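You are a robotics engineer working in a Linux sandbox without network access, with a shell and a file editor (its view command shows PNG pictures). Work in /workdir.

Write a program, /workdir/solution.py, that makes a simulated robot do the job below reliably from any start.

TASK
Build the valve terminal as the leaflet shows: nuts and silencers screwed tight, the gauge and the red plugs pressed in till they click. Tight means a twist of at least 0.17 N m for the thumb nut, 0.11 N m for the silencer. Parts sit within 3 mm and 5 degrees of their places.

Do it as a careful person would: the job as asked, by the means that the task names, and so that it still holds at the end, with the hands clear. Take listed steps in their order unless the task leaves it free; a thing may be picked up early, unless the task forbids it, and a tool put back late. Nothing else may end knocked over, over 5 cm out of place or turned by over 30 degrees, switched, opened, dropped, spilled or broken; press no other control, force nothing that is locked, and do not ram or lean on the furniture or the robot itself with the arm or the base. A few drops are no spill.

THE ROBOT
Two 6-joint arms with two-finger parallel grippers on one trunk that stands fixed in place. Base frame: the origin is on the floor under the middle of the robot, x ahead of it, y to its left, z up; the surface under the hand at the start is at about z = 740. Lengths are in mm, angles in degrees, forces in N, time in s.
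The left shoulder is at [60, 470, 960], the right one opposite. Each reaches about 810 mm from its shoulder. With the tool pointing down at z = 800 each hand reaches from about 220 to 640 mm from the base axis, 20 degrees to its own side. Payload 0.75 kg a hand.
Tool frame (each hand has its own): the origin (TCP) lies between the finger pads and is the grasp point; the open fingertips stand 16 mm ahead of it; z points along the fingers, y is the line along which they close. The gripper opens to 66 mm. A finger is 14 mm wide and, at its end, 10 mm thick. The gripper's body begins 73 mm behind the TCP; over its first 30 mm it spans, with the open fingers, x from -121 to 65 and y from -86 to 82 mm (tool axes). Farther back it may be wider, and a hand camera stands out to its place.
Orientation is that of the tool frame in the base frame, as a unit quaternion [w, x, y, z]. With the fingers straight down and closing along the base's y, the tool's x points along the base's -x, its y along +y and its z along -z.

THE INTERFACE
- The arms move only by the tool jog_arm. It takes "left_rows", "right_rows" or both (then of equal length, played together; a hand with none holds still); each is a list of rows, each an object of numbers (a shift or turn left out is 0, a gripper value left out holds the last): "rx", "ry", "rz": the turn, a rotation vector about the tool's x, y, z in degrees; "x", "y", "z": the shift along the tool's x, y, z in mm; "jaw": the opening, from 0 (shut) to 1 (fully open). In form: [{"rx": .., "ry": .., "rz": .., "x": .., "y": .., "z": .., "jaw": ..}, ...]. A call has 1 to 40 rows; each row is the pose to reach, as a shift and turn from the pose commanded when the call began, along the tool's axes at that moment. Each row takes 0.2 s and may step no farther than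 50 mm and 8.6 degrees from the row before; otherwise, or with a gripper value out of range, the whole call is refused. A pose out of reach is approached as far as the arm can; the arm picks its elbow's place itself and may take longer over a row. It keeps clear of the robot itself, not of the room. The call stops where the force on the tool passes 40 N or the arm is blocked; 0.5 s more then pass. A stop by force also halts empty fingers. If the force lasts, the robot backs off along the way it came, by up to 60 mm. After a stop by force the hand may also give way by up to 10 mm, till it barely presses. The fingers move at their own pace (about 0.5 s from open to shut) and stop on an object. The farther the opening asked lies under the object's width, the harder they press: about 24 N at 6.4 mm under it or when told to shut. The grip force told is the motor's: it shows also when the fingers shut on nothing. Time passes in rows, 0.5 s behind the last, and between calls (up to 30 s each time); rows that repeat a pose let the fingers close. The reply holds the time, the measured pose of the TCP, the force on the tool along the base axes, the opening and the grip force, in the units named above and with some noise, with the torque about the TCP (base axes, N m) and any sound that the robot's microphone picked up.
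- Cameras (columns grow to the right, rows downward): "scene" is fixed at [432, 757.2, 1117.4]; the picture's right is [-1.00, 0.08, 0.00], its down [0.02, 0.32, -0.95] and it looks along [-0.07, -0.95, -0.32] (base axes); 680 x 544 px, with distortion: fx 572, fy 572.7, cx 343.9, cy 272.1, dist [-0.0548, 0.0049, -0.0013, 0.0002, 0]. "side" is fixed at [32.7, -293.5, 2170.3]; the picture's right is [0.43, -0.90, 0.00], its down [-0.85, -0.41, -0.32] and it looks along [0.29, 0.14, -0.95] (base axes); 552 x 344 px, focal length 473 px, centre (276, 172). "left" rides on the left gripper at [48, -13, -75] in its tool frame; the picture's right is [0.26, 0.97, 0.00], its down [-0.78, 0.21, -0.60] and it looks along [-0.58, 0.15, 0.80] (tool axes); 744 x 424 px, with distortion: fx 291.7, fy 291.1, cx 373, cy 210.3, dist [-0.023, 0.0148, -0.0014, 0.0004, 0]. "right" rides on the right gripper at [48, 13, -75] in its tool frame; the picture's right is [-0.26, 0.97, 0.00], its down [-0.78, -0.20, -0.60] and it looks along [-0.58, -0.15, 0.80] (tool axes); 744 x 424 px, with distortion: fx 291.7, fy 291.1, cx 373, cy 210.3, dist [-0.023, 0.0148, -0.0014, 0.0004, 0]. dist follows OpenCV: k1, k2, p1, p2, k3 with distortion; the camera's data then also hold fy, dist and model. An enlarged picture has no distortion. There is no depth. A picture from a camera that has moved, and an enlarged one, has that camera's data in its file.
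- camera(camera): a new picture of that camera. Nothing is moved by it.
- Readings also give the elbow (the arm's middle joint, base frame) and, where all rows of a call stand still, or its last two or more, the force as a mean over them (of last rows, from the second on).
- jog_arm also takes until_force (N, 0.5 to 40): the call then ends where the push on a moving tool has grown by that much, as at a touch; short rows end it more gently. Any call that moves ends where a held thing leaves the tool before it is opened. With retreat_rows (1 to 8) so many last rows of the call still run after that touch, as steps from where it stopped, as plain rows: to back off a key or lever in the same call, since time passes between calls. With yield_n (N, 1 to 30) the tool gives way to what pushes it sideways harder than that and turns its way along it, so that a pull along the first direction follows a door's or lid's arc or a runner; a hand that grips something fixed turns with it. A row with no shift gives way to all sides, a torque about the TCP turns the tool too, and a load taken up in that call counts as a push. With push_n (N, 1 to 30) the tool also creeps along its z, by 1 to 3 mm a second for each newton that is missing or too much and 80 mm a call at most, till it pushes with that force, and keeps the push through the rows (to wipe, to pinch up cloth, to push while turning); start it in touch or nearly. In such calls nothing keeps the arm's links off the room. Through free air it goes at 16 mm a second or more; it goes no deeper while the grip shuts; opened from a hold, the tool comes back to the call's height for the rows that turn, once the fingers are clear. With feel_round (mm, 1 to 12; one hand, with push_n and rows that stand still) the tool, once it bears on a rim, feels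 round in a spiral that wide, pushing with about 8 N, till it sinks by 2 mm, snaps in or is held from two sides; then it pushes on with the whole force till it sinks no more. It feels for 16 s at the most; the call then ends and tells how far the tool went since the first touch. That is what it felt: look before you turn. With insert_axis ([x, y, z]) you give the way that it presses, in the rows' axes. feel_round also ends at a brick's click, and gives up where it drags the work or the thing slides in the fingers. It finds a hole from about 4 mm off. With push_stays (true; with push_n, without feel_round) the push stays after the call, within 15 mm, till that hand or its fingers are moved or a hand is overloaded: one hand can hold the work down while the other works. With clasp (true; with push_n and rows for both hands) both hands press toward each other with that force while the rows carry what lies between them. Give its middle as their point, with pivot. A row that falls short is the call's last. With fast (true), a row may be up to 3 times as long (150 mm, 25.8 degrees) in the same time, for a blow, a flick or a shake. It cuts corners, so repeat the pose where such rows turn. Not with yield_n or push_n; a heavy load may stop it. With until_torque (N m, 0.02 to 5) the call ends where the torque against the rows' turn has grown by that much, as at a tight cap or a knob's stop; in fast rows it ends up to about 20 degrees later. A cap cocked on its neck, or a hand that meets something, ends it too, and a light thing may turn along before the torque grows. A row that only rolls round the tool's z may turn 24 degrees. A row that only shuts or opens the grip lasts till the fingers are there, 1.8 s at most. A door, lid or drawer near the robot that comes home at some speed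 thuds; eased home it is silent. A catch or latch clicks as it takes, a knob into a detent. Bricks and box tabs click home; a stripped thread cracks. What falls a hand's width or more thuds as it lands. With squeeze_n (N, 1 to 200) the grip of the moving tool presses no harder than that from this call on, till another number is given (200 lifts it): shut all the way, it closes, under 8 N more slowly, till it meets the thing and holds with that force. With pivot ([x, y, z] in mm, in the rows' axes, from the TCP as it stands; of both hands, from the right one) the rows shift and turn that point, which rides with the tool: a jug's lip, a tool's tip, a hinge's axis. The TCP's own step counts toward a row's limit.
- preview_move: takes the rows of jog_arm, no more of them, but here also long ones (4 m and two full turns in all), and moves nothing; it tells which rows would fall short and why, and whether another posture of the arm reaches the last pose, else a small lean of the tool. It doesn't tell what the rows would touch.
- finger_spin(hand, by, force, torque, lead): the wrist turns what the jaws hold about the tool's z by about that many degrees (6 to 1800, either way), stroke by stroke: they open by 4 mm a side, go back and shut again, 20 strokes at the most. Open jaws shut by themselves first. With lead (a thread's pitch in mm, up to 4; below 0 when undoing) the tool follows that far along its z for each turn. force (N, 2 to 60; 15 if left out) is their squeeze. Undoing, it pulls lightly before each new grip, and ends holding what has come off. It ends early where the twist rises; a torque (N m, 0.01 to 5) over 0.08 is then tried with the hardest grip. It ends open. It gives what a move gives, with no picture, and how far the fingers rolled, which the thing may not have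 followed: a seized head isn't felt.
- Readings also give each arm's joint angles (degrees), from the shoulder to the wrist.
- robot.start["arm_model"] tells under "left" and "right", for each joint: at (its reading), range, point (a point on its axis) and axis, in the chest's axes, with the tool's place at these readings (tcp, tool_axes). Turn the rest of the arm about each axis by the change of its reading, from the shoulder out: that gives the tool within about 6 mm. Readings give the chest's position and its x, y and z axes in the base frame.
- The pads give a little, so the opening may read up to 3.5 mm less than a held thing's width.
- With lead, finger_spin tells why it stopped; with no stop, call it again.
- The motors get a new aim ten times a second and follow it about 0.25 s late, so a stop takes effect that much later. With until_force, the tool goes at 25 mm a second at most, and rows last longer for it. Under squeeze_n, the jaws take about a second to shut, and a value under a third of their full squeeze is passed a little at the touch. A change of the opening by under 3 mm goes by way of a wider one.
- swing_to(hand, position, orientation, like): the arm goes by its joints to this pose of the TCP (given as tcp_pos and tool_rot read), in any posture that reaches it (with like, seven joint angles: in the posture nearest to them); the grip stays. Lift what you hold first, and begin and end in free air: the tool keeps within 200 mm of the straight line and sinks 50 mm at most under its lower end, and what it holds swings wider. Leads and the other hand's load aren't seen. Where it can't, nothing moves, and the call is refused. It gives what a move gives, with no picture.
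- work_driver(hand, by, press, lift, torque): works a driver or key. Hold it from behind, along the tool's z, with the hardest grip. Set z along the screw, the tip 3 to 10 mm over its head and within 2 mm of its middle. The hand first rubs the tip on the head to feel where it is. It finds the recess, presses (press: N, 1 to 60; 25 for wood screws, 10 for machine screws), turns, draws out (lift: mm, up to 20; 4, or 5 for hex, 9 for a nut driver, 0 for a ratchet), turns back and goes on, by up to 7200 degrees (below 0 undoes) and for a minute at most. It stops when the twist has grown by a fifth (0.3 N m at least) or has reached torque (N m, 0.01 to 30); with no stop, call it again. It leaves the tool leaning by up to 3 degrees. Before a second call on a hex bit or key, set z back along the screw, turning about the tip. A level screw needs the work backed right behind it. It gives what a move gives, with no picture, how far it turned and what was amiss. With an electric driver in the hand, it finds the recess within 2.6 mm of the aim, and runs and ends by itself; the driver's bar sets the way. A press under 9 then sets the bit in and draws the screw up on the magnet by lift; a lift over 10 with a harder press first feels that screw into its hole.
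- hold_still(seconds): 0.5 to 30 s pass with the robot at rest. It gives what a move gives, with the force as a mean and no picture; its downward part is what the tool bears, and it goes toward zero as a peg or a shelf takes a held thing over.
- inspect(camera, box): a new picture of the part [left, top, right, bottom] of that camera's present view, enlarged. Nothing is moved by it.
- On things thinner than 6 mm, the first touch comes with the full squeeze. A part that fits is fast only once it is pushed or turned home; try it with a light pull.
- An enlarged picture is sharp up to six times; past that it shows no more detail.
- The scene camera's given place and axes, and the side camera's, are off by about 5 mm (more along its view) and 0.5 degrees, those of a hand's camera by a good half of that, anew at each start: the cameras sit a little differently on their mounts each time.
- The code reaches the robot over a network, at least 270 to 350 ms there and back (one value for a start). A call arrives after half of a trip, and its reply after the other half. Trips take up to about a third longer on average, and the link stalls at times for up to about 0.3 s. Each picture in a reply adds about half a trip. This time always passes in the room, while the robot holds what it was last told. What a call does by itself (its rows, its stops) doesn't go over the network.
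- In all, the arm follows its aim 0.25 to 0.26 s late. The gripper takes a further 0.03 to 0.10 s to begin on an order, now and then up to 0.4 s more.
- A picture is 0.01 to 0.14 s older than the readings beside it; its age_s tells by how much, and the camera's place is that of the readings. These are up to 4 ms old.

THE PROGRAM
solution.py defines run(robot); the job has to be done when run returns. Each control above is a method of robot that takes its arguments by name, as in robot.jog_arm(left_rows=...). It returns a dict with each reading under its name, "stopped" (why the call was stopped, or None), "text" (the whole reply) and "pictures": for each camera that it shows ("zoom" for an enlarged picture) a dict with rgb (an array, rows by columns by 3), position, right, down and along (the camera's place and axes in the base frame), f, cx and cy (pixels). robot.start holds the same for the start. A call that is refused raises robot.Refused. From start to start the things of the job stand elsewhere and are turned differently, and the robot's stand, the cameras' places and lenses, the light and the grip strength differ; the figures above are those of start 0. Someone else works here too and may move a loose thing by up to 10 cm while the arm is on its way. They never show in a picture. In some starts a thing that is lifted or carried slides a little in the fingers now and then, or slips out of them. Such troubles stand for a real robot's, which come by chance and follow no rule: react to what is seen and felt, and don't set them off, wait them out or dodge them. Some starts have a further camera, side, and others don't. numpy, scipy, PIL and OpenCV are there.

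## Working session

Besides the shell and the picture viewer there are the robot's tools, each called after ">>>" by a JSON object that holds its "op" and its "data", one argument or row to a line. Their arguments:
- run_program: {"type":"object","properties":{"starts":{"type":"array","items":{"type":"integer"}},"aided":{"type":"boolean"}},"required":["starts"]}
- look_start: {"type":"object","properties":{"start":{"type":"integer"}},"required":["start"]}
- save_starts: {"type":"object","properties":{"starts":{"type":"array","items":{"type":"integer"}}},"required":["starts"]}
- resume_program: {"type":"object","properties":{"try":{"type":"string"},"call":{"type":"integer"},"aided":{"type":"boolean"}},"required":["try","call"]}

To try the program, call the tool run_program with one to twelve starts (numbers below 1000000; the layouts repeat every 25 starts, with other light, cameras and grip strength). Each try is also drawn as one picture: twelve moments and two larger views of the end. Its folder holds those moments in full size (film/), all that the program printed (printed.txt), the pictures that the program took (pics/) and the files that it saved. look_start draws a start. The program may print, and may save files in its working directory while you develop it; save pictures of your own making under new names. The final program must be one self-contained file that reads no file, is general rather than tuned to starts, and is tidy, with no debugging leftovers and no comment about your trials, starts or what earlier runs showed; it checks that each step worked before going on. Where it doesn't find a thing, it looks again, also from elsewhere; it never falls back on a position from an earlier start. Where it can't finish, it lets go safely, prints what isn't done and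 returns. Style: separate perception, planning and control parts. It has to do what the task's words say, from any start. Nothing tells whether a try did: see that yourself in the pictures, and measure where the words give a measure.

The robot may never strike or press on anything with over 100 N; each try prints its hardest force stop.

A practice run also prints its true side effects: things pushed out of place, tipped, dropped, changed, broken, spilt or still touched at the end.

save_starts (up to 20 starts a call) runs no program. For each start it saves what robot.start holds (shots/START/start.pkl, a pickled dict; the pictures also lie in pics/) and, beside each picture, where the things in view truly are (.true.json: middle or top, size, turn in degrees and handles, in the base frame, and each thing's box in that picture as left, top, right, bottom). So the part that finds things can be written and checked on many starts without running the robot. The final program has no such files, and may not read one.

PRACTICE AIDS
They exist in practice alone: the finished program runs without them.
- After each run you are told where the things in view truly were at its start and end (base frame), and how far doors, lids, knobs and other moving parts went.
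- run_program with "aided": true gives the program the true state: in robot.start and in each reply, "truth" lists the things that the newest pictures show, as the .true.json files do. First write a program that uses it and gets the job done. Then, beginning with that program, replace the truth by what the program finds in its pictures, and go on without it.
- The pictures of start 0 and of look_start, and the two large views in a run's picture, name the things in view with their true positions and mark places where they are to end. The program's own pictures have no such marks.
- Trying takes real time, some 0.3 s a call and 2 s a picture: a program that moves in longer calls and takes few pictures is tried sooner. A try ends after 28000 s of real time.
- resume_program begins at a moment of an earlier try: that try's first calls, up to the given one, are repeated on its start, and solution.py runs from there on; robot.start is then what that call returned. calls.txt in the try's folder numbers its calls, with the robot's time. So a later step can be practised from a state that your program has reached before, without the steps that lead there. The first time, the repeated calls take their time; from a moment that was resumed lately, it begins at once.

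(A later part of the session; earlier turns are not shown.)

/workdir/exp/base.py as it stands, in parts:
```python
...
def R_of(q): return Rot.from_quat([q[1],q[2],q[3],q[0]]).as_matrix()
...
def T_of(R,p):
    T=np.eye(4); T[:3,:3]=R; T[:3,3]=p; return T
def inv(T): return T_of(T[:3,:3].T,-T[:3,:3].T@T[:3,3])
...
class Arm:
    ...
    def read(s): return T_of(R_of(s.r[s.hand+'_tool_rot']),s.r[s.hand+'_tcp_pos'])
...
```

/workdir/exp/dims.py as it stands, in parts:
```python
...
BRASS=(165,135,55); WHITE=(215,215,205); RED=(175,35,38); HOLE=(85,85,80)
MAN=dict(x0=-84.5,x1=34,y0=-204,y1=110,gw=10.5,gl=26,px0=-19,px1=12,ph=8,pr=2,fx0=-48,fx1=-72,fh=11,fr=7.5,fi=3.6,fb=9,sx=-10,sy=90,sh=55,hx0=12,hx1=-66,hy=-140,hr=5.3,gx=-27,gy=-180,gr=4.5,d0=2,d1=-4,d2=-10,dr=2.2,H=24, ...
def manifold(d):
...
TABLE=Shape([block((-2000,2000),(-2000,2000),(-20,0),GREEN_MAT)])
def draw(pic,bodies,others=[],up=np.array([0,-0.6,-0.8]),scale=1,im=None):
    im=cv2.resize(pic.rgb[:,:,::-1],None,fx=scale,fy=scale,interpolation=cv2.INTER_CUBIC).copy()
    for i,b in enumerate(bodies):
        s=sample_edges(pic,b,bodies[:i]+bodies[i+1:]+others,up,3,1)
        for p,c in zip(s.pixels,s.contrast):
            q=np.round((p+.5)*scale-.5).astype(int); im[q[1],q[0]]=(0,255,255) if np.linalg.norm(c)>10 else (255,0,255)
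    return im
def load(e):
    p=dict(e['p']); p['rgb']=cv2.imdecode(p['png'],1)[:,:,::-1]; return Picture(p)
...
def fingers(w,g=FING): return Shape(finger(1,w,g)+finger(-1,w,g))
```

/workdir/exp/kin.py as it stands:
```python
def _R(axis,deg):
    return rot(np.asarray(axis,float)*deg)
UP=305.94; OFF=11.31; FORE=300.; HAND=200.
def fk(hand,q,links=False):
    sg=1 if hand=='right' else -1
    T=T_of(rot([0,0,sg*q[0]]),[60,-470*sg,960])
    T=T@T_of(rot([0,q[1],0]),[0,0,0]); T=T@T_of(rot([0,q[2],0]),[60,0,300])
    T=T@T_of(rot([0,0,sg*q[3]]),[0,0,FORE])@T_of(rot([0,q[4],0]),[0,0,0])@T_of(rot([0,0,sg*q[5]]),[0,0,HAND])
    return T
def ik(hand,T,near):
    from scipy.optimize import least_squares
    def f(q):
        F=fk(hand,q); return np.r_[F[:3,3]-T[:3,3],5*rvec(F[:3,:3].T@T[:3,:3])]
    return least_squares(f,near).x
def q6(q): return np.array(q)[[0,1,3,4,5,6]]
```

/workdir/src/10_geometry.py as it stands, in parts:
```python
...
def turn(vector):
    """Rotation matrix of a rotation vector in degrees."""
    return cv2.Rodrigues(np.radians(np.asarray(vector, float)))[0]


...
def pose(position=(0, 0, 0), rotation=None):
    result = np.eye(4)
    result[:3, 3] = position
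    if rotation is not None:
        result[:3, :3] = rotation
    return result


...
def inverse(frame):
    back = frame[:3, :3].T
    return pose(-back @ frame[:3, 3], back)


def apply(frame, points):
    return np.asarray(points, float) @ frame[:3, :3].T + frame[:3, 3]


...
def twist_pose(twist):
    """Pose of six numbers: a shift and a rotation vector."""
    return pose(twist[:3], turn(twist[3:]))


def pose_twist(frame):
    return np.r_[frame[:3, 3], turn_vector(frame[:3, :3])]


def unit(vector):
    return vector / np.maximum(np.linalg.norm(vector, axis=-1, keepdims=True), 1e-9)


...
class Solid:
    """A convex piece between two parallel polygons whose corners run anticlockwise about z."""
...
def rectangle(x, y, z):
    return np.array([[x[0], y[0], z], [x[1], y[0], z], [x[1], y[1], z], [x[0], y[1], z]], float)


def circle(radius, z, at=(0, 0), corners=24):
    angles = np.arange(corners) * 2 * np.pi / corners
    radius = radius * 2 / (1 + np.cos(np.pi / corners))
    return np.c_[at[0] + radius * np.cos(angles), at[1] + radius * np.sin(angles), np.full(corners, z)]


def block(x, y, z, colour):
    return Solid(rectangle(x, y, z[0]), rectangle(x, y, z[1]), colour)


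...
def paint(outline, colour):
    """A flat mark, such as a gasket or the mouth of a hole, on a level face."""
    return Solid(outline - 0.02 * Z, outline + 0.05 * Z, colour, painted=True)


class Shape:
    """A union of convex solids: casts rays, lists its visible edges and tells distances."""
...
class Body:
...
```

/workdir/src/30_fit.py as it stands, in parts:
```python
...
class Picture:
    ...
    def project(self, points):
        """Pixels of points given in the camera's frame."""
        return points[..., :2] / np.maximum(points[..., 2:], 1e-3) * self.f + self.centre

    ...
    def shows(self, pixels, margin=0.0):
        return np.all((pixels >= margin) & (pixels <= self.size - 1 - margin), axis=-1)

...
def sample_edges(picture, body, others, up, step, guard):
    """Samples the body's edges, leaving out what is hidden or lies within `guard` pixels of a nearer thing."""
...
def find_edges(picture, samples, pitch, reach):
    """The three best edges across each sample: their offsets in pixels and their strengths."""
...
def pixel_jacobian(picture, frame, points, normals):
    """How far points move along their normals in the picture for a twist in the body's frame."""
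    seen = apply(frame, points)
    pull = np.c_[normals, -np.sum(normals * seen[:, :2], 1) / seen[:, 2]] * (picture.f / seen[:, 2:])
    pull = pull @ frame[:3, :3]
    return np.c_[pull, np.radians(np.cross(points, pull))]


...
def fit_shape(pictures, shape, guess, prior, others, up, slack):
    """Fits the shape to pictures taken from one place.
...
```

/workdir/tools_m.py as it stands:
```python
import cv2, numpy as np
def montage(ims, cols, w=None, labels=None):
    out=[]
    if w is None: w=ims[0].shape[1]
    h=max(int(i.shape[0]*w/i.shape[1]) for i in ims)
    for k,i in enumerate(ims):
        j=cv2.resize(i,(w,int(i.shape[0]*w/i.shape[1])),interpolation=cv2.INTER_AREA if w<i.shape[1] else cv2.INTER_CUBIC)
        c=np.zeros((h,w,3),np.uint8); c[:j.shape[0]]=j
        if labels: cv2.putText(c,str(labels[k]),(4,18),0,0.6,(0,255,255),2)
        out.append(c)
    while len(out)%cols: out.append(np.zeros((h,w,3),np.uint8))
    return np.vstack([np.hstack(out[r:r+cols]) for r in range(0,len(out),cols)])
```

View /workdir/tmp/a.png

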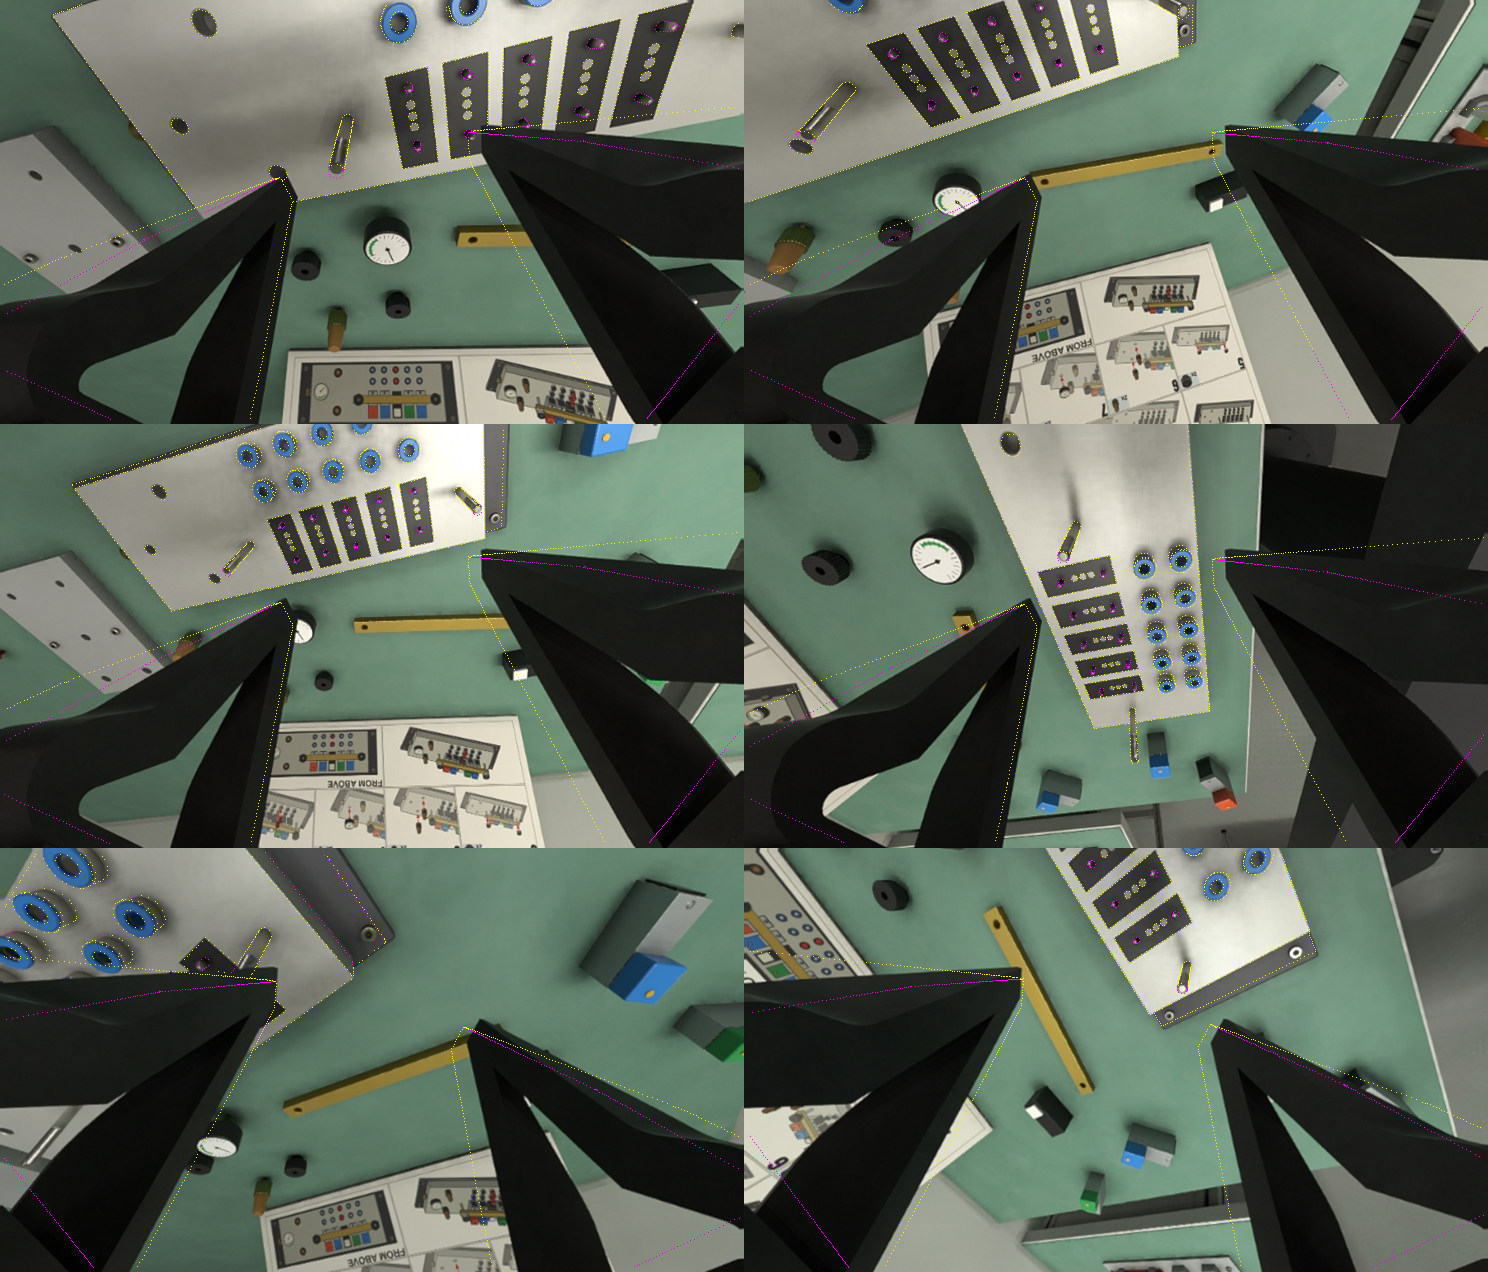

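```bash
cd /workdir; cat > exp/ba.py <<'E'
def refine_dims(model,d,obs,keys,rounds=4,reach=5,sig=3.0,prior=None):
    """obs: list of [pic, frame, others, up, extra]; model(d, extra) -> Shape"""
    d=dict(d); prior=np.diag([20,20,20,5,5,5.])**2 if prior is None else prior
    for it in range(rounds):
        cache={}
        A=np.eye(len(keys))/sig**2; b=np.zeros(len(keys)); sup=[]
        for o in obs:
            p,frame,others,up,ex=o
            if ex not in cache: cache[ex]=(model(d,ex),[model({**d,k:d[k]+0.05},ex) for k in keys])
            sh,alts=cache[ex]
            f=fit_shape([p],sh,frame,prior,others,up,0.5); o[1]=frame=f.frame; sup.append(f.support)
            s=sample_edges(p,Body(sh,frame),others,up,2,3)
            pitch=max(1,int(p.f/apply(frame,sh.middle)[2]*1.2/reach)) if it<rounds-2 else 1
            off,st=find_edges(p,s,pitch,reach)
            w=st/(1+(off/(pitch*reach*(0.6 if it<rounds-1 else 0.3)))**2)**2; c=w.argmax(1); i=np.arange(len(c)); w=w[i,c]; m=off[i,c]; m[w<1e-4]=0
            w=w/(0.5+0.1*p.f/apply(frame,s.points)[:,2])**2*0.2
            Jp=pixel_jacobian(p,frame,s.points,s.normals)
            Jd=[]
            for a in alts:
                e=a.edge_ends[s.edge]; pt=e[:,0]+s.share[:,None]*(e[:,1]-e[:,0])
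                Jd.append(np.sum((p.project(apply(frame,pt))-s.pixels)*s.normals,1)/0.05)
            Jd=np.array(Jd).T
            Hpp=Jp.T@(Jp*w[:,None])+np.linalg.inv(prior); Hdp=Jd.T@(Jp*w[:,None]); K=Hdp@np.linalg.inv(Hpp)
            A+=Jd.T@(Jd*w[:,None])-K@Hdp.T; b+=Jd.T@(m*w)-K@(Jp.T@(m*w))
        x=np.linalg.solve(A,b)
        for k,v in zip(keys,x): d[k]=round(float(d[k]+v),2)
    sd=np.sqrt(np.diag(np.linalg.inv(A)))
    print('support',np.round(np.mean(sup),2),' '.join(f'{k}={d[k]}({s:.2f})' for k,s in zip(keys,sd)))
    return d
E
cat > exp/all.py <<'E'
import pickle,time
for f in ['src/10_geometry.py','src/30_fit.py','exp/dims.py','exp/base.py','exp/kin.py','exp/ba.py']: exec(open(f).read())
from tools_m import *
def toolof(e): h=e['hand']; return T_of(R_of(e['r'][h+'_tool_rot']),e['r'][h+'_tcp_pos'])
E
cat > tmp/a5.py <<'E'
exec(open('exp/all.py').read())
fits=pickle.load(open('tmp/fits5.pkl','rb'))
obs=[];es=[]
for k,(e,fr,sup,n) in enumerate(fits):
    if sup<0.6 or k==30: continue
    p=load(e); Mi=fr
    obs.append([p,fr,[Body(TABLE,fr@pose([0,0,-30])),Body(fingers(66),inverse(p.frame)@toolof(e))],fr[:3,2],0]); es.append(e)
d=refine_dims(lambda d,x:manifold(d),MAN,obs,[k for k in MAN if k!='gl']+['gl'],rounds=5)
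print(d)
pickle.dump([(e,o[1]) for e,o in zip(es,obs)],open('tmp/fits5b.pkl','wb'))
E
./py tmp/a5.py
cat > tmp/a6.py <<'E'
exec(open('exp/all.py').read())
from scipy.optimize import least_squares
F=pickle.load(open('tmp/fits5b.pkl','rb'))
def grav(hand,q):
    # rough gravity torques
    def U(q):
        T=fk(hand,q); W=T@np.array([0,0,-200,1]); a=np.radians(q[1]); ez=300*np.cos(a)-60*np.sin(a)
        return (0.8*ez*0.6+1.0*(ez+W[2])/2+1.0*(W[2]+T[2,2]*90))*9.81e-3
    return np.array([(U(q+np.eye(6)[j]*0.01)-U(q))/np.radians(0.01) for j in range(6)])*-1
for hand in('right','left'):
  D=[(e,fr) for e,fr in F if e['hand']==hand]
  dat=[]
  for e,fr in D:
    p=load(e); T=toolof(e); q=ik(hand,T,q6(e['r'][hand+'_joint angles'])); dat.append((q,inverse(T)@p.frame,fr,grav(hand,q),ik(hand,e['cmd'],q)-q))
  for mode in range(4):
    def res(x):
        M=pose([380+x[0],-86+x[1],770+x[2]],turn([0,0,x[3]])); r=[]
        for q,mount,fr,g,e in dat:
            dq=x[4:10].copy()
            if mode>=1: dq[[1,2,4]]+=x[16:19]*g[[1,2,4]]
            if mode>=2: dq+=x[19:25]*np.tanh(e/0.1)
            Tt=fk(hand,q+dq)@twist_pose(x[10:16]*(1 if mode<3 else np.r_[1,1,1,10,10,10]))
            Mt=M@inverse(fr)@inverse(mount)
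            r.append(pose_twist(inverse(Tt)@Mt)/[.5,.5,.5,.2,.2,.2])
        return np.r_[np.ravel(r),x/np.r_[5,5,3,.1,[3]*6,3,3,3,.3,.3,.3,.5,.5,2,[.3]*6]]
    s=least_squares(res,np.zeros(25),loss='soft_l1'); x=s.x
    print(hand,mode,'M',x[:4],'off',x[4:10],'mount',x[10:16],'k',x[16:19],'bl',x[19:],'\n    rms',(s.fun[:len(dat)*6].reshape(-1,6)*[.5,.5,.5,.2,.2,.2]).std(0))
  print(np.array([d[3] for d in dat]).mean(0))
E
./py tmp/a6.py
```

```text
support 0.98 x0=-83.88(0.05) x1=33.77(0.04) y0=-203.67(0.17) y1=109.91(0.05) gw=10.44(0.01) px0=-19.16(0.06) px1=12.01(0.06) ph=7.24(0.12) pr=1.91(0.04) fx0=-46.99(0.04) fx1=-71.02(0.05) fh=9.67(0.07) fr=7.18(0.02) fi=3.33(0.03) fb=9.25(0.09) sx=-9.98(0.05) sy=90.0(0.04) sh=53.25(0.26) hx0=11.8(0.12) hx1=-66.07(0.11) hy=-139.73(0.11) hr=5.21(0.06) gx=-27.17(0.18) gy=-179.51(0.24) gr=4.36(0.13) d0=2.09(0.05) d1=-3.95(0.06) d2=-9.97(0.06) dr=2.19(0.02) H=29.94(0.26) bx0=-89.4(0.08) bx1=41.47(0.15) by0=-232.72(0.36) by1=138.37(0.11) gl=25.93(0.03)
{'x0': -83.88, 'x1': 33.77, 'y0': -203.67, 'y1': 109.91, 'gw': 10.44, 'gl': 25.93, 'px0': -19.16, 'px1': 12.01, 'ph': 7.24, 'pr': 1.91, 'fx0': -46.99, 'fx1': -71.02, 'fh': 9.67, 'fr': 7.18, 'fi': 3.33, 'fb': 9.25, 'sx': -9.98, 'sy': 90.0, 'sh': 53.25, 'hx0': 11.8, 'hx1': -66.07, 'hy': -139.73, 'hr': 5.21, 'gx': -27.17, 'gy': -179.51, 'gr': 4.36, 'd0': 2.09, 'd1': -3.95, 'd2': -9.97, 'dr': 2.19, 'H': 29.94, 'bx0': -89.4, 'bx1': 41.47, 'by0': -232.72, 'by1': 138.37}
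right 0 M [-5.77 -3.74  5.64 -0.  ] off [ 0.13  0.11 -0.06 -0.78  0.16 -1.06] mount [ 1.06 -3.88  1.88 -0.12 -0.05 -0.01] k [0. 0. 0.] bl [0. 0. 0. 0. 0. 0.] 
    rms [0.26 0.18 0.19 0.07 0.09 0.04]
right 1 M [-5.48 -3.53  5.49 -0.  ] off [ 0.12  0.29 -0.08 -0.78  0.15 -1.07] mount [ 1.07 -3.88  1.65 -0.12 -0.06 -0.01] k [-0.01 -0.01 -0.13] bl [0. 0. 0. 0. 0. 0.] 
    rms [0.25 0.2  0.18 0.06 0.09 0.04]
right 2 M [-5.4  -3.71  5.57 -0.  ] off [ 0.1   0.28 -0.08 -0.78  0.15 -1.09] mount [ 1.05 -3.9   1.6  -0.12 -0.06 -0.01] k [-0.01 -0.01 -0.17] bl [0.   0.   0.01 0.03 0.01 0.  ] 
    rms [0.24 0.2  0.18 0.06 0.09 0.04]
right 3 M [-5.41 -3.72  5.57 -0.  ] off [ 0.1   0.28 -0.08 -0.79  0.15 -0.54] mount [ 1.02 -3.91  1.6  -0.01 -0.01 -0.06] k [-0.01 -0.01 -0.16] bl [0.   0.   0.01 0.03 0.01 0.  ] 
    rms [0.24 0.2  0.18 0.06 0.09 0.04]
[0.   8.28 4.13 0.01 0.08 0.  ]
left 0 M [ 4.23  4.3   6.98 -0.02] off [ 2.06  0.1   0.22 -6.27 -3.81 -1.47] mount [-3.06 -0.53  4.41  0.    0.07  0.01] k [0. 0. 0.] bl [0. 0. 0. 0. 0. 0.] 
    rms [0.33 0.31 0.36 0.15 0.23 0.07]
left 1 M [ 4.19  4.82  7.99 -0.02] off [ 2.03 -0.1   0.24 -6.26 -3.77 -1.5 ] mount [-3.05 -0.47  3.82  0.01  0.06  0.01] k [ 0.01  0.01 -0.27] bl [0. 0. 0. 0. 0. 0.] 
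    rms [0.33 0.32 0.36 0.14 0.22 0.07]
left 2 M [ 4.21  4.8   7.69 -0.02] off [ 2.03 -0.23  0.19 -6.26 -3.79 -1.5 ] mount [-3.07 -0.46  4.01 -0.01  0.06  0.01] k [ 0.02  0.03 -0.28] bl [-0.   -0.01  0.02 -0.    0.03  0.01] 
    rms [0.35 0.33 0.32 0.14 0.22 0.06]
left 3 M [ 4.23  4.79  7.67 -0.02] off [ 2.03 -0.22  0.19 -6.26 -3.8  -0.76] mount [-3.06 -0.5   4.02 -0.    0.01  0.08] k [ 0.02  0.03 -0.28] bl [-0.   -0.01  0.02 -0.    0.03  0.01] 
    rms [0.35 0.33 0.32 0.14 0.22 0.06]
[ 0.    9.89  4.32 -0.01  0.08  0.  ]
```

```bash
cd /workdir
cat > tmp/a7.py <<'E'
exec(open('exp/all.py').read())
log=pickle.load(open('runs/006_start0/log.pkl','rb'))
pics=[e for e in log if e['kind']=='pic']
MT={'right':twist_pose(np.array([1.05,-3.9,1.7,-0.12,-0.06,0])),'left':twist_pose(np.array([-3.06,-0.5,4.0,0,0.06,0]))}
def tip(g,w):
    s=[]
    for sign in(1,-1):
        def ring(z,xa,xb,a,b):
            return rectangle((xa,xb),(w/2+a,w/2+b) if sign>0 else (-w/2-b,-w/2-a),z)
        s.append(Solid(ring(-24,-g['wa1'],g['wb1'],g['i1'],g['o1']),ring(g['z0'],-g['wa0'],g['wb0'],g['i0'],g['o0']),BLACK))
    sh=Shape(s); return sh
g=dict(z0=16,wa0=5.2,wb0=5.2,i0=0,o0=1.5,wa1=19,wb1=19,i1=4.5,o1=21)
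obs=[]
l5=[e for e in pickle.load(open('runs/005_start0/log.pkl','rb')) if e['kind']=='pic' and e['tag']=='cal']
for e in [e for e in pics if e['tag']=='jaw']+l5[0:18:4]+l5[18::3]:
    p=load(e); h=e['hand']; w=e['r'][h+'_gripper_width']
    fr=inverse(MT[h]@inverse(toolof(e))@p.frame); print(h,w,(inverse(toolof(e))@p.frame)[:3,3], end=';')
    up=inverse(p.frame)[:3,2]
    base=Shape([block((-30,30),(w/2-1,w/2+30),(-60,-23),BLACK),block((-30,30),(-w/2-30,-w/2+1),(-60,-23),BLACK)])
    obs.append([p,fr,[Body(TABLE,inverse(p.frame)@pose([0,0,740]))],up,w])
print()
for o in obs: o[0].frame0=o[1].copy()
for k in range(2):
  g=refine_dims(tip,g,obs,list(g),rounds=4,reach=6,prior=np.diag([.02,.02,.02,.01,.01,.01])**2)
ims=[draw(o[0],[Body(tip(g,o[4]),o[1])],o[2],o[3]) for o in obs]
cv2.imwrite('tmp/a.png',montage([ims[i] for i in (0,2,3,4,5,12)],2))
print((inverse(toolof(pics[5]))@load(pics[5]).frame).round(4).tolist())
E
./py tmp/a7.py
```

```text
right 66.1 [ 48.25  12.61 -74.78];right 52.9 [ 48.06  12.44 -74.9 ];right 36.0 [ 47.92  12.49 -75.05];right 23.0 [ 48.27  12.61 -74.75];right 12.2 [ 47.96  12.68 -74.79];right 0.0 [ 48.31  12.61 -74.84];right 65.9 [ 48.02  12.4  -74.86];right 65.9 [ 47.94  12.58 -74.61];right 65.9 [ 48.23  12.51 -74.7 ];right 65.9 [ 48.83  12.6  -74.45];right 65.9 [ 48.18  12.5  -75.09];left 66.1 [ 47.57 -12.2  -75.  ];left 66.1 [ 48.09 -12.03 -75.03];left 66.1 [ 48.21 -12.11 -75.28];left 66.1 [ 47.74 -12.25 -75.08];left 66.1 [ 47.41 -13.12 -75.27];left 66.1 [ 47.66 -12.94 -74.87];
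support 0.37 z0=13.04(0.19) wa0=0.19(0.13) wb0=7.94(0.11) i0=-0.81(0.06) o0=-0.65(0.43) wa1=16.4(0.13) wb1=18.49(0.04) i1=3.91(0.05) o1=20.95(0.10)
support 0.37 z0=9.56(1.93) wa0=2.09(0.70) wb0=10.1(0.47) i0=-0.18(0.19) o0=-0.89(1.25) wa1=14.29(0.11) wb1=17.85(0.04) i1=3.11(0.04) o1=20.62(0.11)
[[-0.2556, -0.7753, -0.5776, 48.2479], [0.9668, -0.2048, -0.153, 12.6055], [0.0003, -0.5975, 0.8019, -74.7753], [0.0, 0.0, 0.0, 1.0]]
```

View /workdir/tmp/a.png

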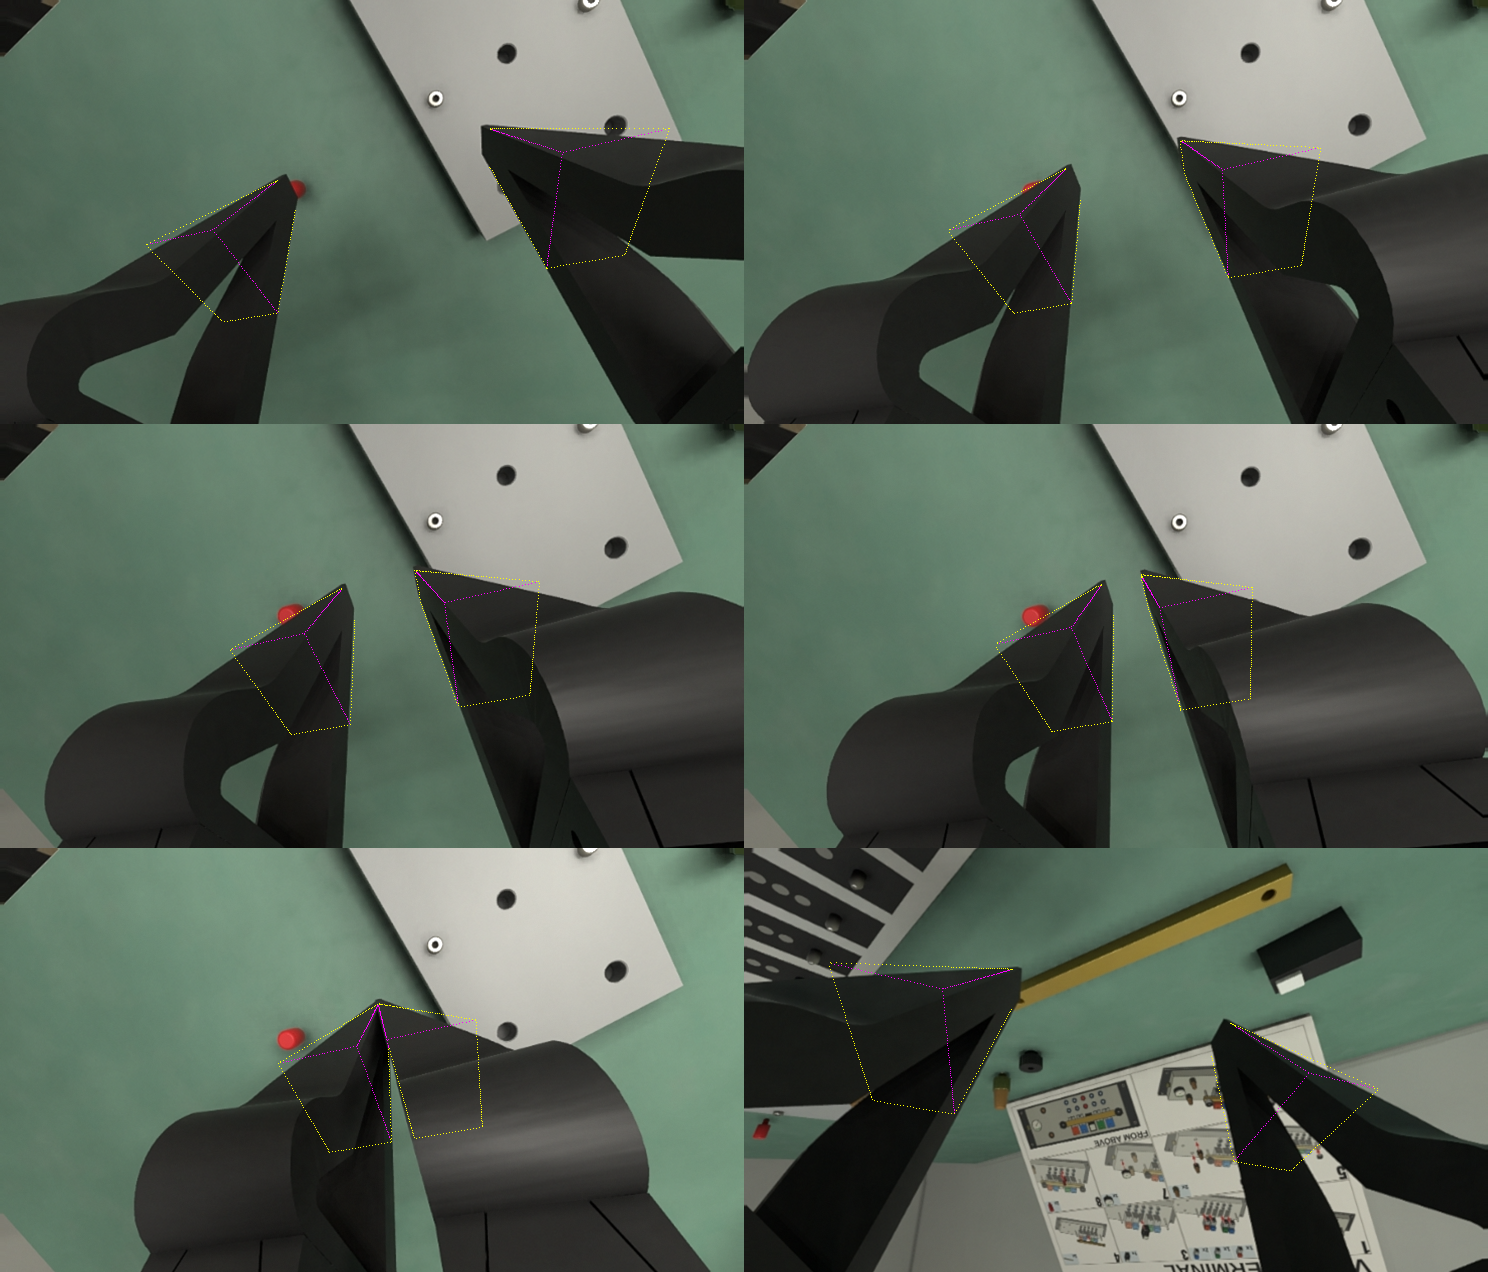

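```bash
cd /workdir; cat > tmp/a7b.py <<'E'
exec(open('exp/all.py').read())
from scipy.optimize import least_squares
log=pickle.load(open('runs/006_start0/log.pkl','rb'))
pics=[e for e in log if e['kind']=='pic']
MT={'right':twist_pose(np.array([1.05,-3.9,1.7,-0.12,-0.06,0])),'left':twist_pose(np.array([-3.06,-0.5,4.0,0,0.06,0]))}
l5=[e for e in pickle.load(open('runs/005_start0/log.pkl','rb')) if e['kind']=='pic' and e['tag']=='cal']
for h in('right','left'):
    Ms=[inverse(toolof(e))@load(e).frame for e in l5 if e['hand']==h]
    m=np.mean([M[:3,3] for M in Ms],0); R=Rotation.from_matrix([M[:3,:3] for M in Ms]).mean()
    print(h,m,R.as_matrix().round(4).tolist(),R.as_rotvec(degrees=True).round(3).tolist())
    MT[h]=MT[h]@pose(m,R.as_matrix())
obs=[]
for e in [e for e in pics if e['tag']=='jaw'][:5]+[l5[29],l5[28]]:
    p=load(e); h=e['hand']; w=e['r'][h+'_gripper_width']
    obs.append((p,inverse(MT[h]),w))
def pts(x,sign,w):
    z0,w0,i0,o0,w1,i1,o1,wo1=x
    r=[]
    for z,wi,wo,a,b in((z0,w0,w0,i0,o0),(-24,w1,wo1,i1,o1)):
        r+=[[wi,sign*(w/2+a),z],[-wi,sign*(w/2+a),z],[wo,sign*(w/2+b),z],[-wo,sign*(w/2+b),z]]
    return np.array(r)
def res(x):
    out=[]
    for k,(p,fr,w) in enumerate(obs):
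        for sign in(1,-1):
            u=p.project(apply(fr,pts(x,sign,w)))
            c=C[k][sign]
            hull=cv2.convexHull(u.astype('f4'),returnPoints=False)[:,0]; a=u[hull]; b=np.roll(a,-1,0); n=unit((b-a)[:,::-1]*[1,-1]); n*=np.sign(np.sum(n*(a-a.mean(0)),1))[:,None]
            out.append(np.max(np.einsum('pek,ek->pe',c[:,None]-a,n),1))
    return np.r_[np.concatenate(out),(x-x0)*0.3]
x0=np.array([16,5.2,0,1.5,19,4.5,17,19.]); C=[]
for p,fr,w in obs:
    g=cv2.GaussianBlur(p.rgb.max(2).astype('f4'),(0,0),0.6); G=cv2.resize(g,None,fx=3,fy=3,interpolation=cv2.INTER_CUBIC)
    cs=np.concatenate([c[:,0] for c in cv2.findContours((G<78).astype('u1'),cv2.RETR_LIST,cv2.CHAIN_APPROX_NONE)[0]]); cs=(cs+.5)/3-.5
    d={}
    for sign in(1,-1):
        u=p.project(apply(fr,pts(x0,sign,w))); t=u[:4].mean(0)
        hull=cv2.convexHull(u.astype('f4'))
        c=cs[np.linalg.norm(cs-t,axis=1)<75][::3]
        c=c[[abs(cv2.pointPolygonTest(hull,(float(a),float(b)),True))<9 for a,b in c]]
        d[sign]=c
    C.append(d)
s=least_squares(res,x0,loss='cauchy',f_scale=1); print(s.x,np.median(np.abs(s.fun)))
ims=[]
for k,(p,fr,w) in enumerate(obs):
    im=cv2.resize((255*(p.rgb[:,:,::-1]/255.)**.6).astype('u1'),None,fx=2,fy=2)
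    for sign in(1,-1):
        u=p.project(apply(fr,pts(s.x,sign,w)))*2+.5
        cv2.polylines(im,[cv2.convexHull(u.astype('i4'))],True,(0,255,255),1)
    ims.append(im[150:650,300:1250])
cv2.imwrite('tmp/a.png',montage([ims[i] for i in (0,2,4,5)],2,750))
E
./py tmp/a7b.py
cat >> exp/dims.py <<'E'
def D(d): return type('D',(),d)
VAL=dict(h=30,cw=10.5,c0=5,c1=26.5,ch=46,ew=9,e0=4,e1=27,lx=20,lr=2)
def valve(d,col=BLUE):
    g=D(d); return Shape([block((-27,27),(-11,11),(0,g.h),(150,155,158)),block((g.c0,g.c1),(-g.cw,g.cw),(g.h,g.ch),col),block((-27.6,-27),(-g.ew,g.ew),(g.e0,g.e1),(45,45,45)),paint(circle(g.lr,g.ch,(g.lx,0),12),(210,165,40))])
BLK=dict(h=30,cw=8,c0=8,c1=24,ch=34)
def blank(d):
    g=D(d); return Shape([block((-27,27),(-11,11),(0,g.h),(42,42,42)),block((g.c0,g.c1),(-g.cw,g.cw),(g.h,g.ch),WHITE)])
NUT=dict(r=12.2,z0=5,z1=19,rc=9,rh=3.4)
def nut(d):
    g=D(d); return Shape([rod(g.r,(g.z0,g.z1),(42,42,42)),rod(g.rc,(0,g.z0),(30,30,30)),paint(circle(g.rh,g.z1,corners=16),(8,8,8))])
SIL=dict(rs=5,z0=7,r=9.7,z1=22,r1=8.5,r2=6.3,z2=43.5,r3=4.7)
def sil(d):
    g=D(d); return Shape([rod(g.rs,(0,g.z0),(110,95,40)),rod(g.r,(g.z0,g.z1),(95,100,40)),rod(g.r1,(g.z1,g.z2),(160,110,55),top_radius=g.r2),rod(g.r2,(g.z2,45),(160,110,55),top_radius=g.r3)])
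PLG=dict(rs=3,z0=8,r=6,z1=25.5,r1=4.7,z2=27)
def plug(d):
    g=D(d); return Shape([rod(g.rs,(0,g.z0),(140,30,30)),rod(g.r,(g.z0,g.z1),(200,40,42)),rod(g.r,(g.z1,g.z2),(185,38,40),top_radius=g.r1)])
GAU=dict(rs=4,z0=8,rh=6.5,z1=14,r=18,z2=34.5,rd=16)
def gauge(d):
    g=D(d); return Shape([rod(g.rs,(0,g.z0),(110,95,40)),rod(g.rh,(g.z0,g.z1),(110,100,40)),rod(g.r,(g.z1,g.z2),(38,38,38),corners=32),paint(circle(g.rd,g.z2,corners=32),WHITE)])
BAR=dict(r=3.7,hy=90,w=8,h=10)
def bar(d):
    g=D(d); return Shape([block((-g.w,g.w),(-102,102),(0,g.h),BRASS)]+[paint(circle(g.r,g.h,(0,s*g.hy)),(70,55,25)) for s in(1,-1)])
E
cat > tmp/a8.py <<'E'
exec(open('exp/all.py').read())
log=pickle.load(open('runs/006_start0/log.pkl','rb'))
pics=[e for e in log if e['kind']=='pic']
CAL={'right':([0.12,0.29,-0.08,-0.78,0.15,-1.07],[1.05,-3.9,1.7,-0.12,-0.06,0]),'left':([2.03,0.1,0.22,-6.27,-3.8,-1.47],[-3.06,-0.5,4.0,0,0.06,0])}
def cam(e,p):
    h=e['hand']; T=toolof(e); q=ik(h,T,q6(e['r'][h+'_joint angles']))
    return fk(h,q+CAL[h][0])@twist_pose(np.array(CAL[h][1]))@inverse(T)@p.frame
P=lambda x,y,a=0:pose([x,y,740],turn([0,0,a]))
items={'plug':(plug,PLG,[P(425,-581),P(290,-478)]),'sil':(sil,SIL,[P(576,-253),P(462,-319)]),'nut':(nut,NUT,[P(567,-186),P(491,-255)]),'gauge':(gauge,GAU,[P(464,-177)]),
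 'valve':(valve,VAL,[P(631,228,235),P(500,168,-45),P(353,120,267)]),'blank':(blank,BLK,[P(592,78,-89)]),'bar':(bar,BAR,[P(512,-22,-12)])}
l5=[e for e in pickle.load(open('runs/005_start0/log.pkl','rb')) if e['kind']=='pic']
ims=[]
for name,(fn,d,poses) in items.items():
    obs=[]; sh=fn(d)
    for e in pics+l5[4:5]:
        if e['box'] is None or e['tag'][:2] in('g0','g9'): continue
        p=load(e); C=inverse(cam(e,p) if e['cam']!='scene' else p.frame)
        for Pp in poses:
            u=p.project(apply(C@Pp,sh.middle))
            if not p.shows(u,20) and not(name=='bar' and e['tag'] in('bar','man')): continue
            others=[Body(TABLE,C@pose([0,0,740]))]
            col=(45,150,70) if Pp[0,3]==631 else BLUE
            if name=='valve': sh=valve(d,col)
            f=fit_shape([p],sh,C@Pp,np.diag([6,6,6,1,1,2.])**2,others,C[:3,2],14)
            others=[Body(TABLE,f.frame)]
            print(name,e['tag'],round(f.support,2),f.samples,pose_twist(inverse(C@Pp)@f.frame).round(1))
            if f.support>0.45: obs.append([p,f.frame,others,C[:3,2],col])
    mf=(lambda d,c:valve(d,c)) if name=='valve' else (lambda d,c:fn(d))
    d=refine_dims(mf,d,obs,list(d),sig=1,prior=np.diag([.3,.3,.3,.1,.1,.2])**2*4)
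    obs.sort(key=lambda o:-o[0].f/o[1][2,3])
    for o in obs[:2]:
        im=draw(o[0],[Body(mf(d,o[4]),o[1])],o[2],o[3]); u=o[0].project(apply(o[1],sh.middle)); l=int(np.clip(u[0]-212,0,im.shape[1]-424)); ims.append(im[:423,l:l+424])
cv2.imwrite('tmp/b.png',montage(ims,4))
E
./py tmp/a8.py
```

```text
right [ 48.19  12.57 -74.7 ] [[-0.2549, -0.7759, -0.5771], [0.967, -0.2047, -0.1519], [-0.0003, -0.5968, 0.8024]] [-25.713, -33.341, 100.736]
left [ 47.87 -12.45 -75.11] [[0.2569, -0.7755, -0.5767], [0.9664, 0.2064, 0.153], [0.0004, -0.5967, 0.8025]] [-31.149, -23.98, 72.376]
[21.27  5.45  1.28  2.92  9.13  1.69 16.85 17.17] 0.7716526663250534
plug plug 0.97 336 [ 1.5 -2.3 -3.   0.1 -0.   0.2]
plug rack 0.9 69 [-0.1 -4.6 -5.3  0.2 -0.1  0.2]
plug  0.92 61 [-9.2 -2.2 -3.8  0.4 -0.1  0.1]
support 0.94 rs=2.78(0.09) z0=8.79(0.23) r=6.16(0.04) z1=25.83(0.23) r1=5.08(0.50) z2=26.86(0.41)
sil sil 0.68 631 [-2.  -2.7 -0.6 -0.  -0.2 -0.2]
sil man 0.81 210 [ 1.  -2.7 -2.2 -0.2 -0.6  0.1]
sil rack 0.74 167 [-0.3 -0.2 -1.8  0.8 -0.2  0. ]
sil  0.88 149 [-7.6  0.5 -3.   0.5  0.  -0. ]
support 0.78 rs=4.88(0.38) z0=7.57(0.25) r=9.78(0.04) z1=22.5(0.23) r1=8.51(0.08) r2=6.34(0.07) z2=43.16(0.26) r3=5.01(0.25)
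nut nut 0.88 345 [-2.2 -3.9 -0.4 -0.2  0.6  0.1]
nut man 0.7 99 [-0.9 -2.  -0.3 -0.1  0.1 -0.1]
support 0.77 r=12.18(0.05) z0=5.06(0.51) z1=18.52(0.42) rc=9.43(0.32) rh=3.31(0.05)
gauge gauge 0.74 586 [ 1.3 -2.1 -2.  -0.2  0.2  0. ]
gauge gauge 0.93 648 [ 0.3 -1.4 -2.8 -0.1 -0.1 -0.1]
gauge man 0.88 198 [ 1.5 -0.8 -2.6 -0.1  0.2  0.1]
gauge  0.64 162 [-5.7 -0.9 -2.7 -0.  -0.1  0. ]
support 0.8 rs=3.71(0.29) z0=8.24(0.64) rh=6.36(0.70) z1=14.72(0.41) r=17.91(0.05) z2=34.84(0.35) rd=15.93(0.04)
valve man 0.99 106 [ 2.  -0.  -2.1  0.  -0.8  0.3]
valve man 0.7 185 [ 1.   0.4 -1.7 -0.3 -0.1 -0.1]
valve valve 0.79 487 [-12.    2.7  -1.2  -0.8   0.4   0.8]
valve valve 0.04 290 [ 4.2 -5.8 -8.4  0.   0.2 -0.4]
valve valve 0.65 629 [ 3.1 12.  -0.2 -0.4  0.4  0.2]
support 0.8 h=29.74(0.13) cw=10.67(0.05) c0=3.84(0.09) c1=27.02(0.10) ch=45.24(0.14) ew=10.13(0.14) e0=2.94(0.95) e1=25.73(0.28) lx=20.75(0.24) lr=1.94(0.17)
blank blank 0.83 306 [-7.6 11.2 -2.5 -0.3  0.2 -0. ]
blank bar 0.84 245 [-6.7 11.7 -1.2 -0.1  0.1  0.1]
support 0.89 h=29.79(0.09) cw=8.14(0.12) c0=8.26(0.09) c1=24.17(0.10) ch=33.37(0.11)
bar man 0.99 332 [ 1.  -1.3 -2.6  0.1 -0.   0.4]
bar man 0.74 252 [ 0.6 -1.4 -2.3 -0.1 -0.1  0.3]
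bar bar 1.0 462 [ 8.3  9.   0.  -0.2  0.6  0.2]
support 0.87 r=3.67(0.08) hy=90.12(0.12) w=7.99(0.03) h=9.27(0.07)
```

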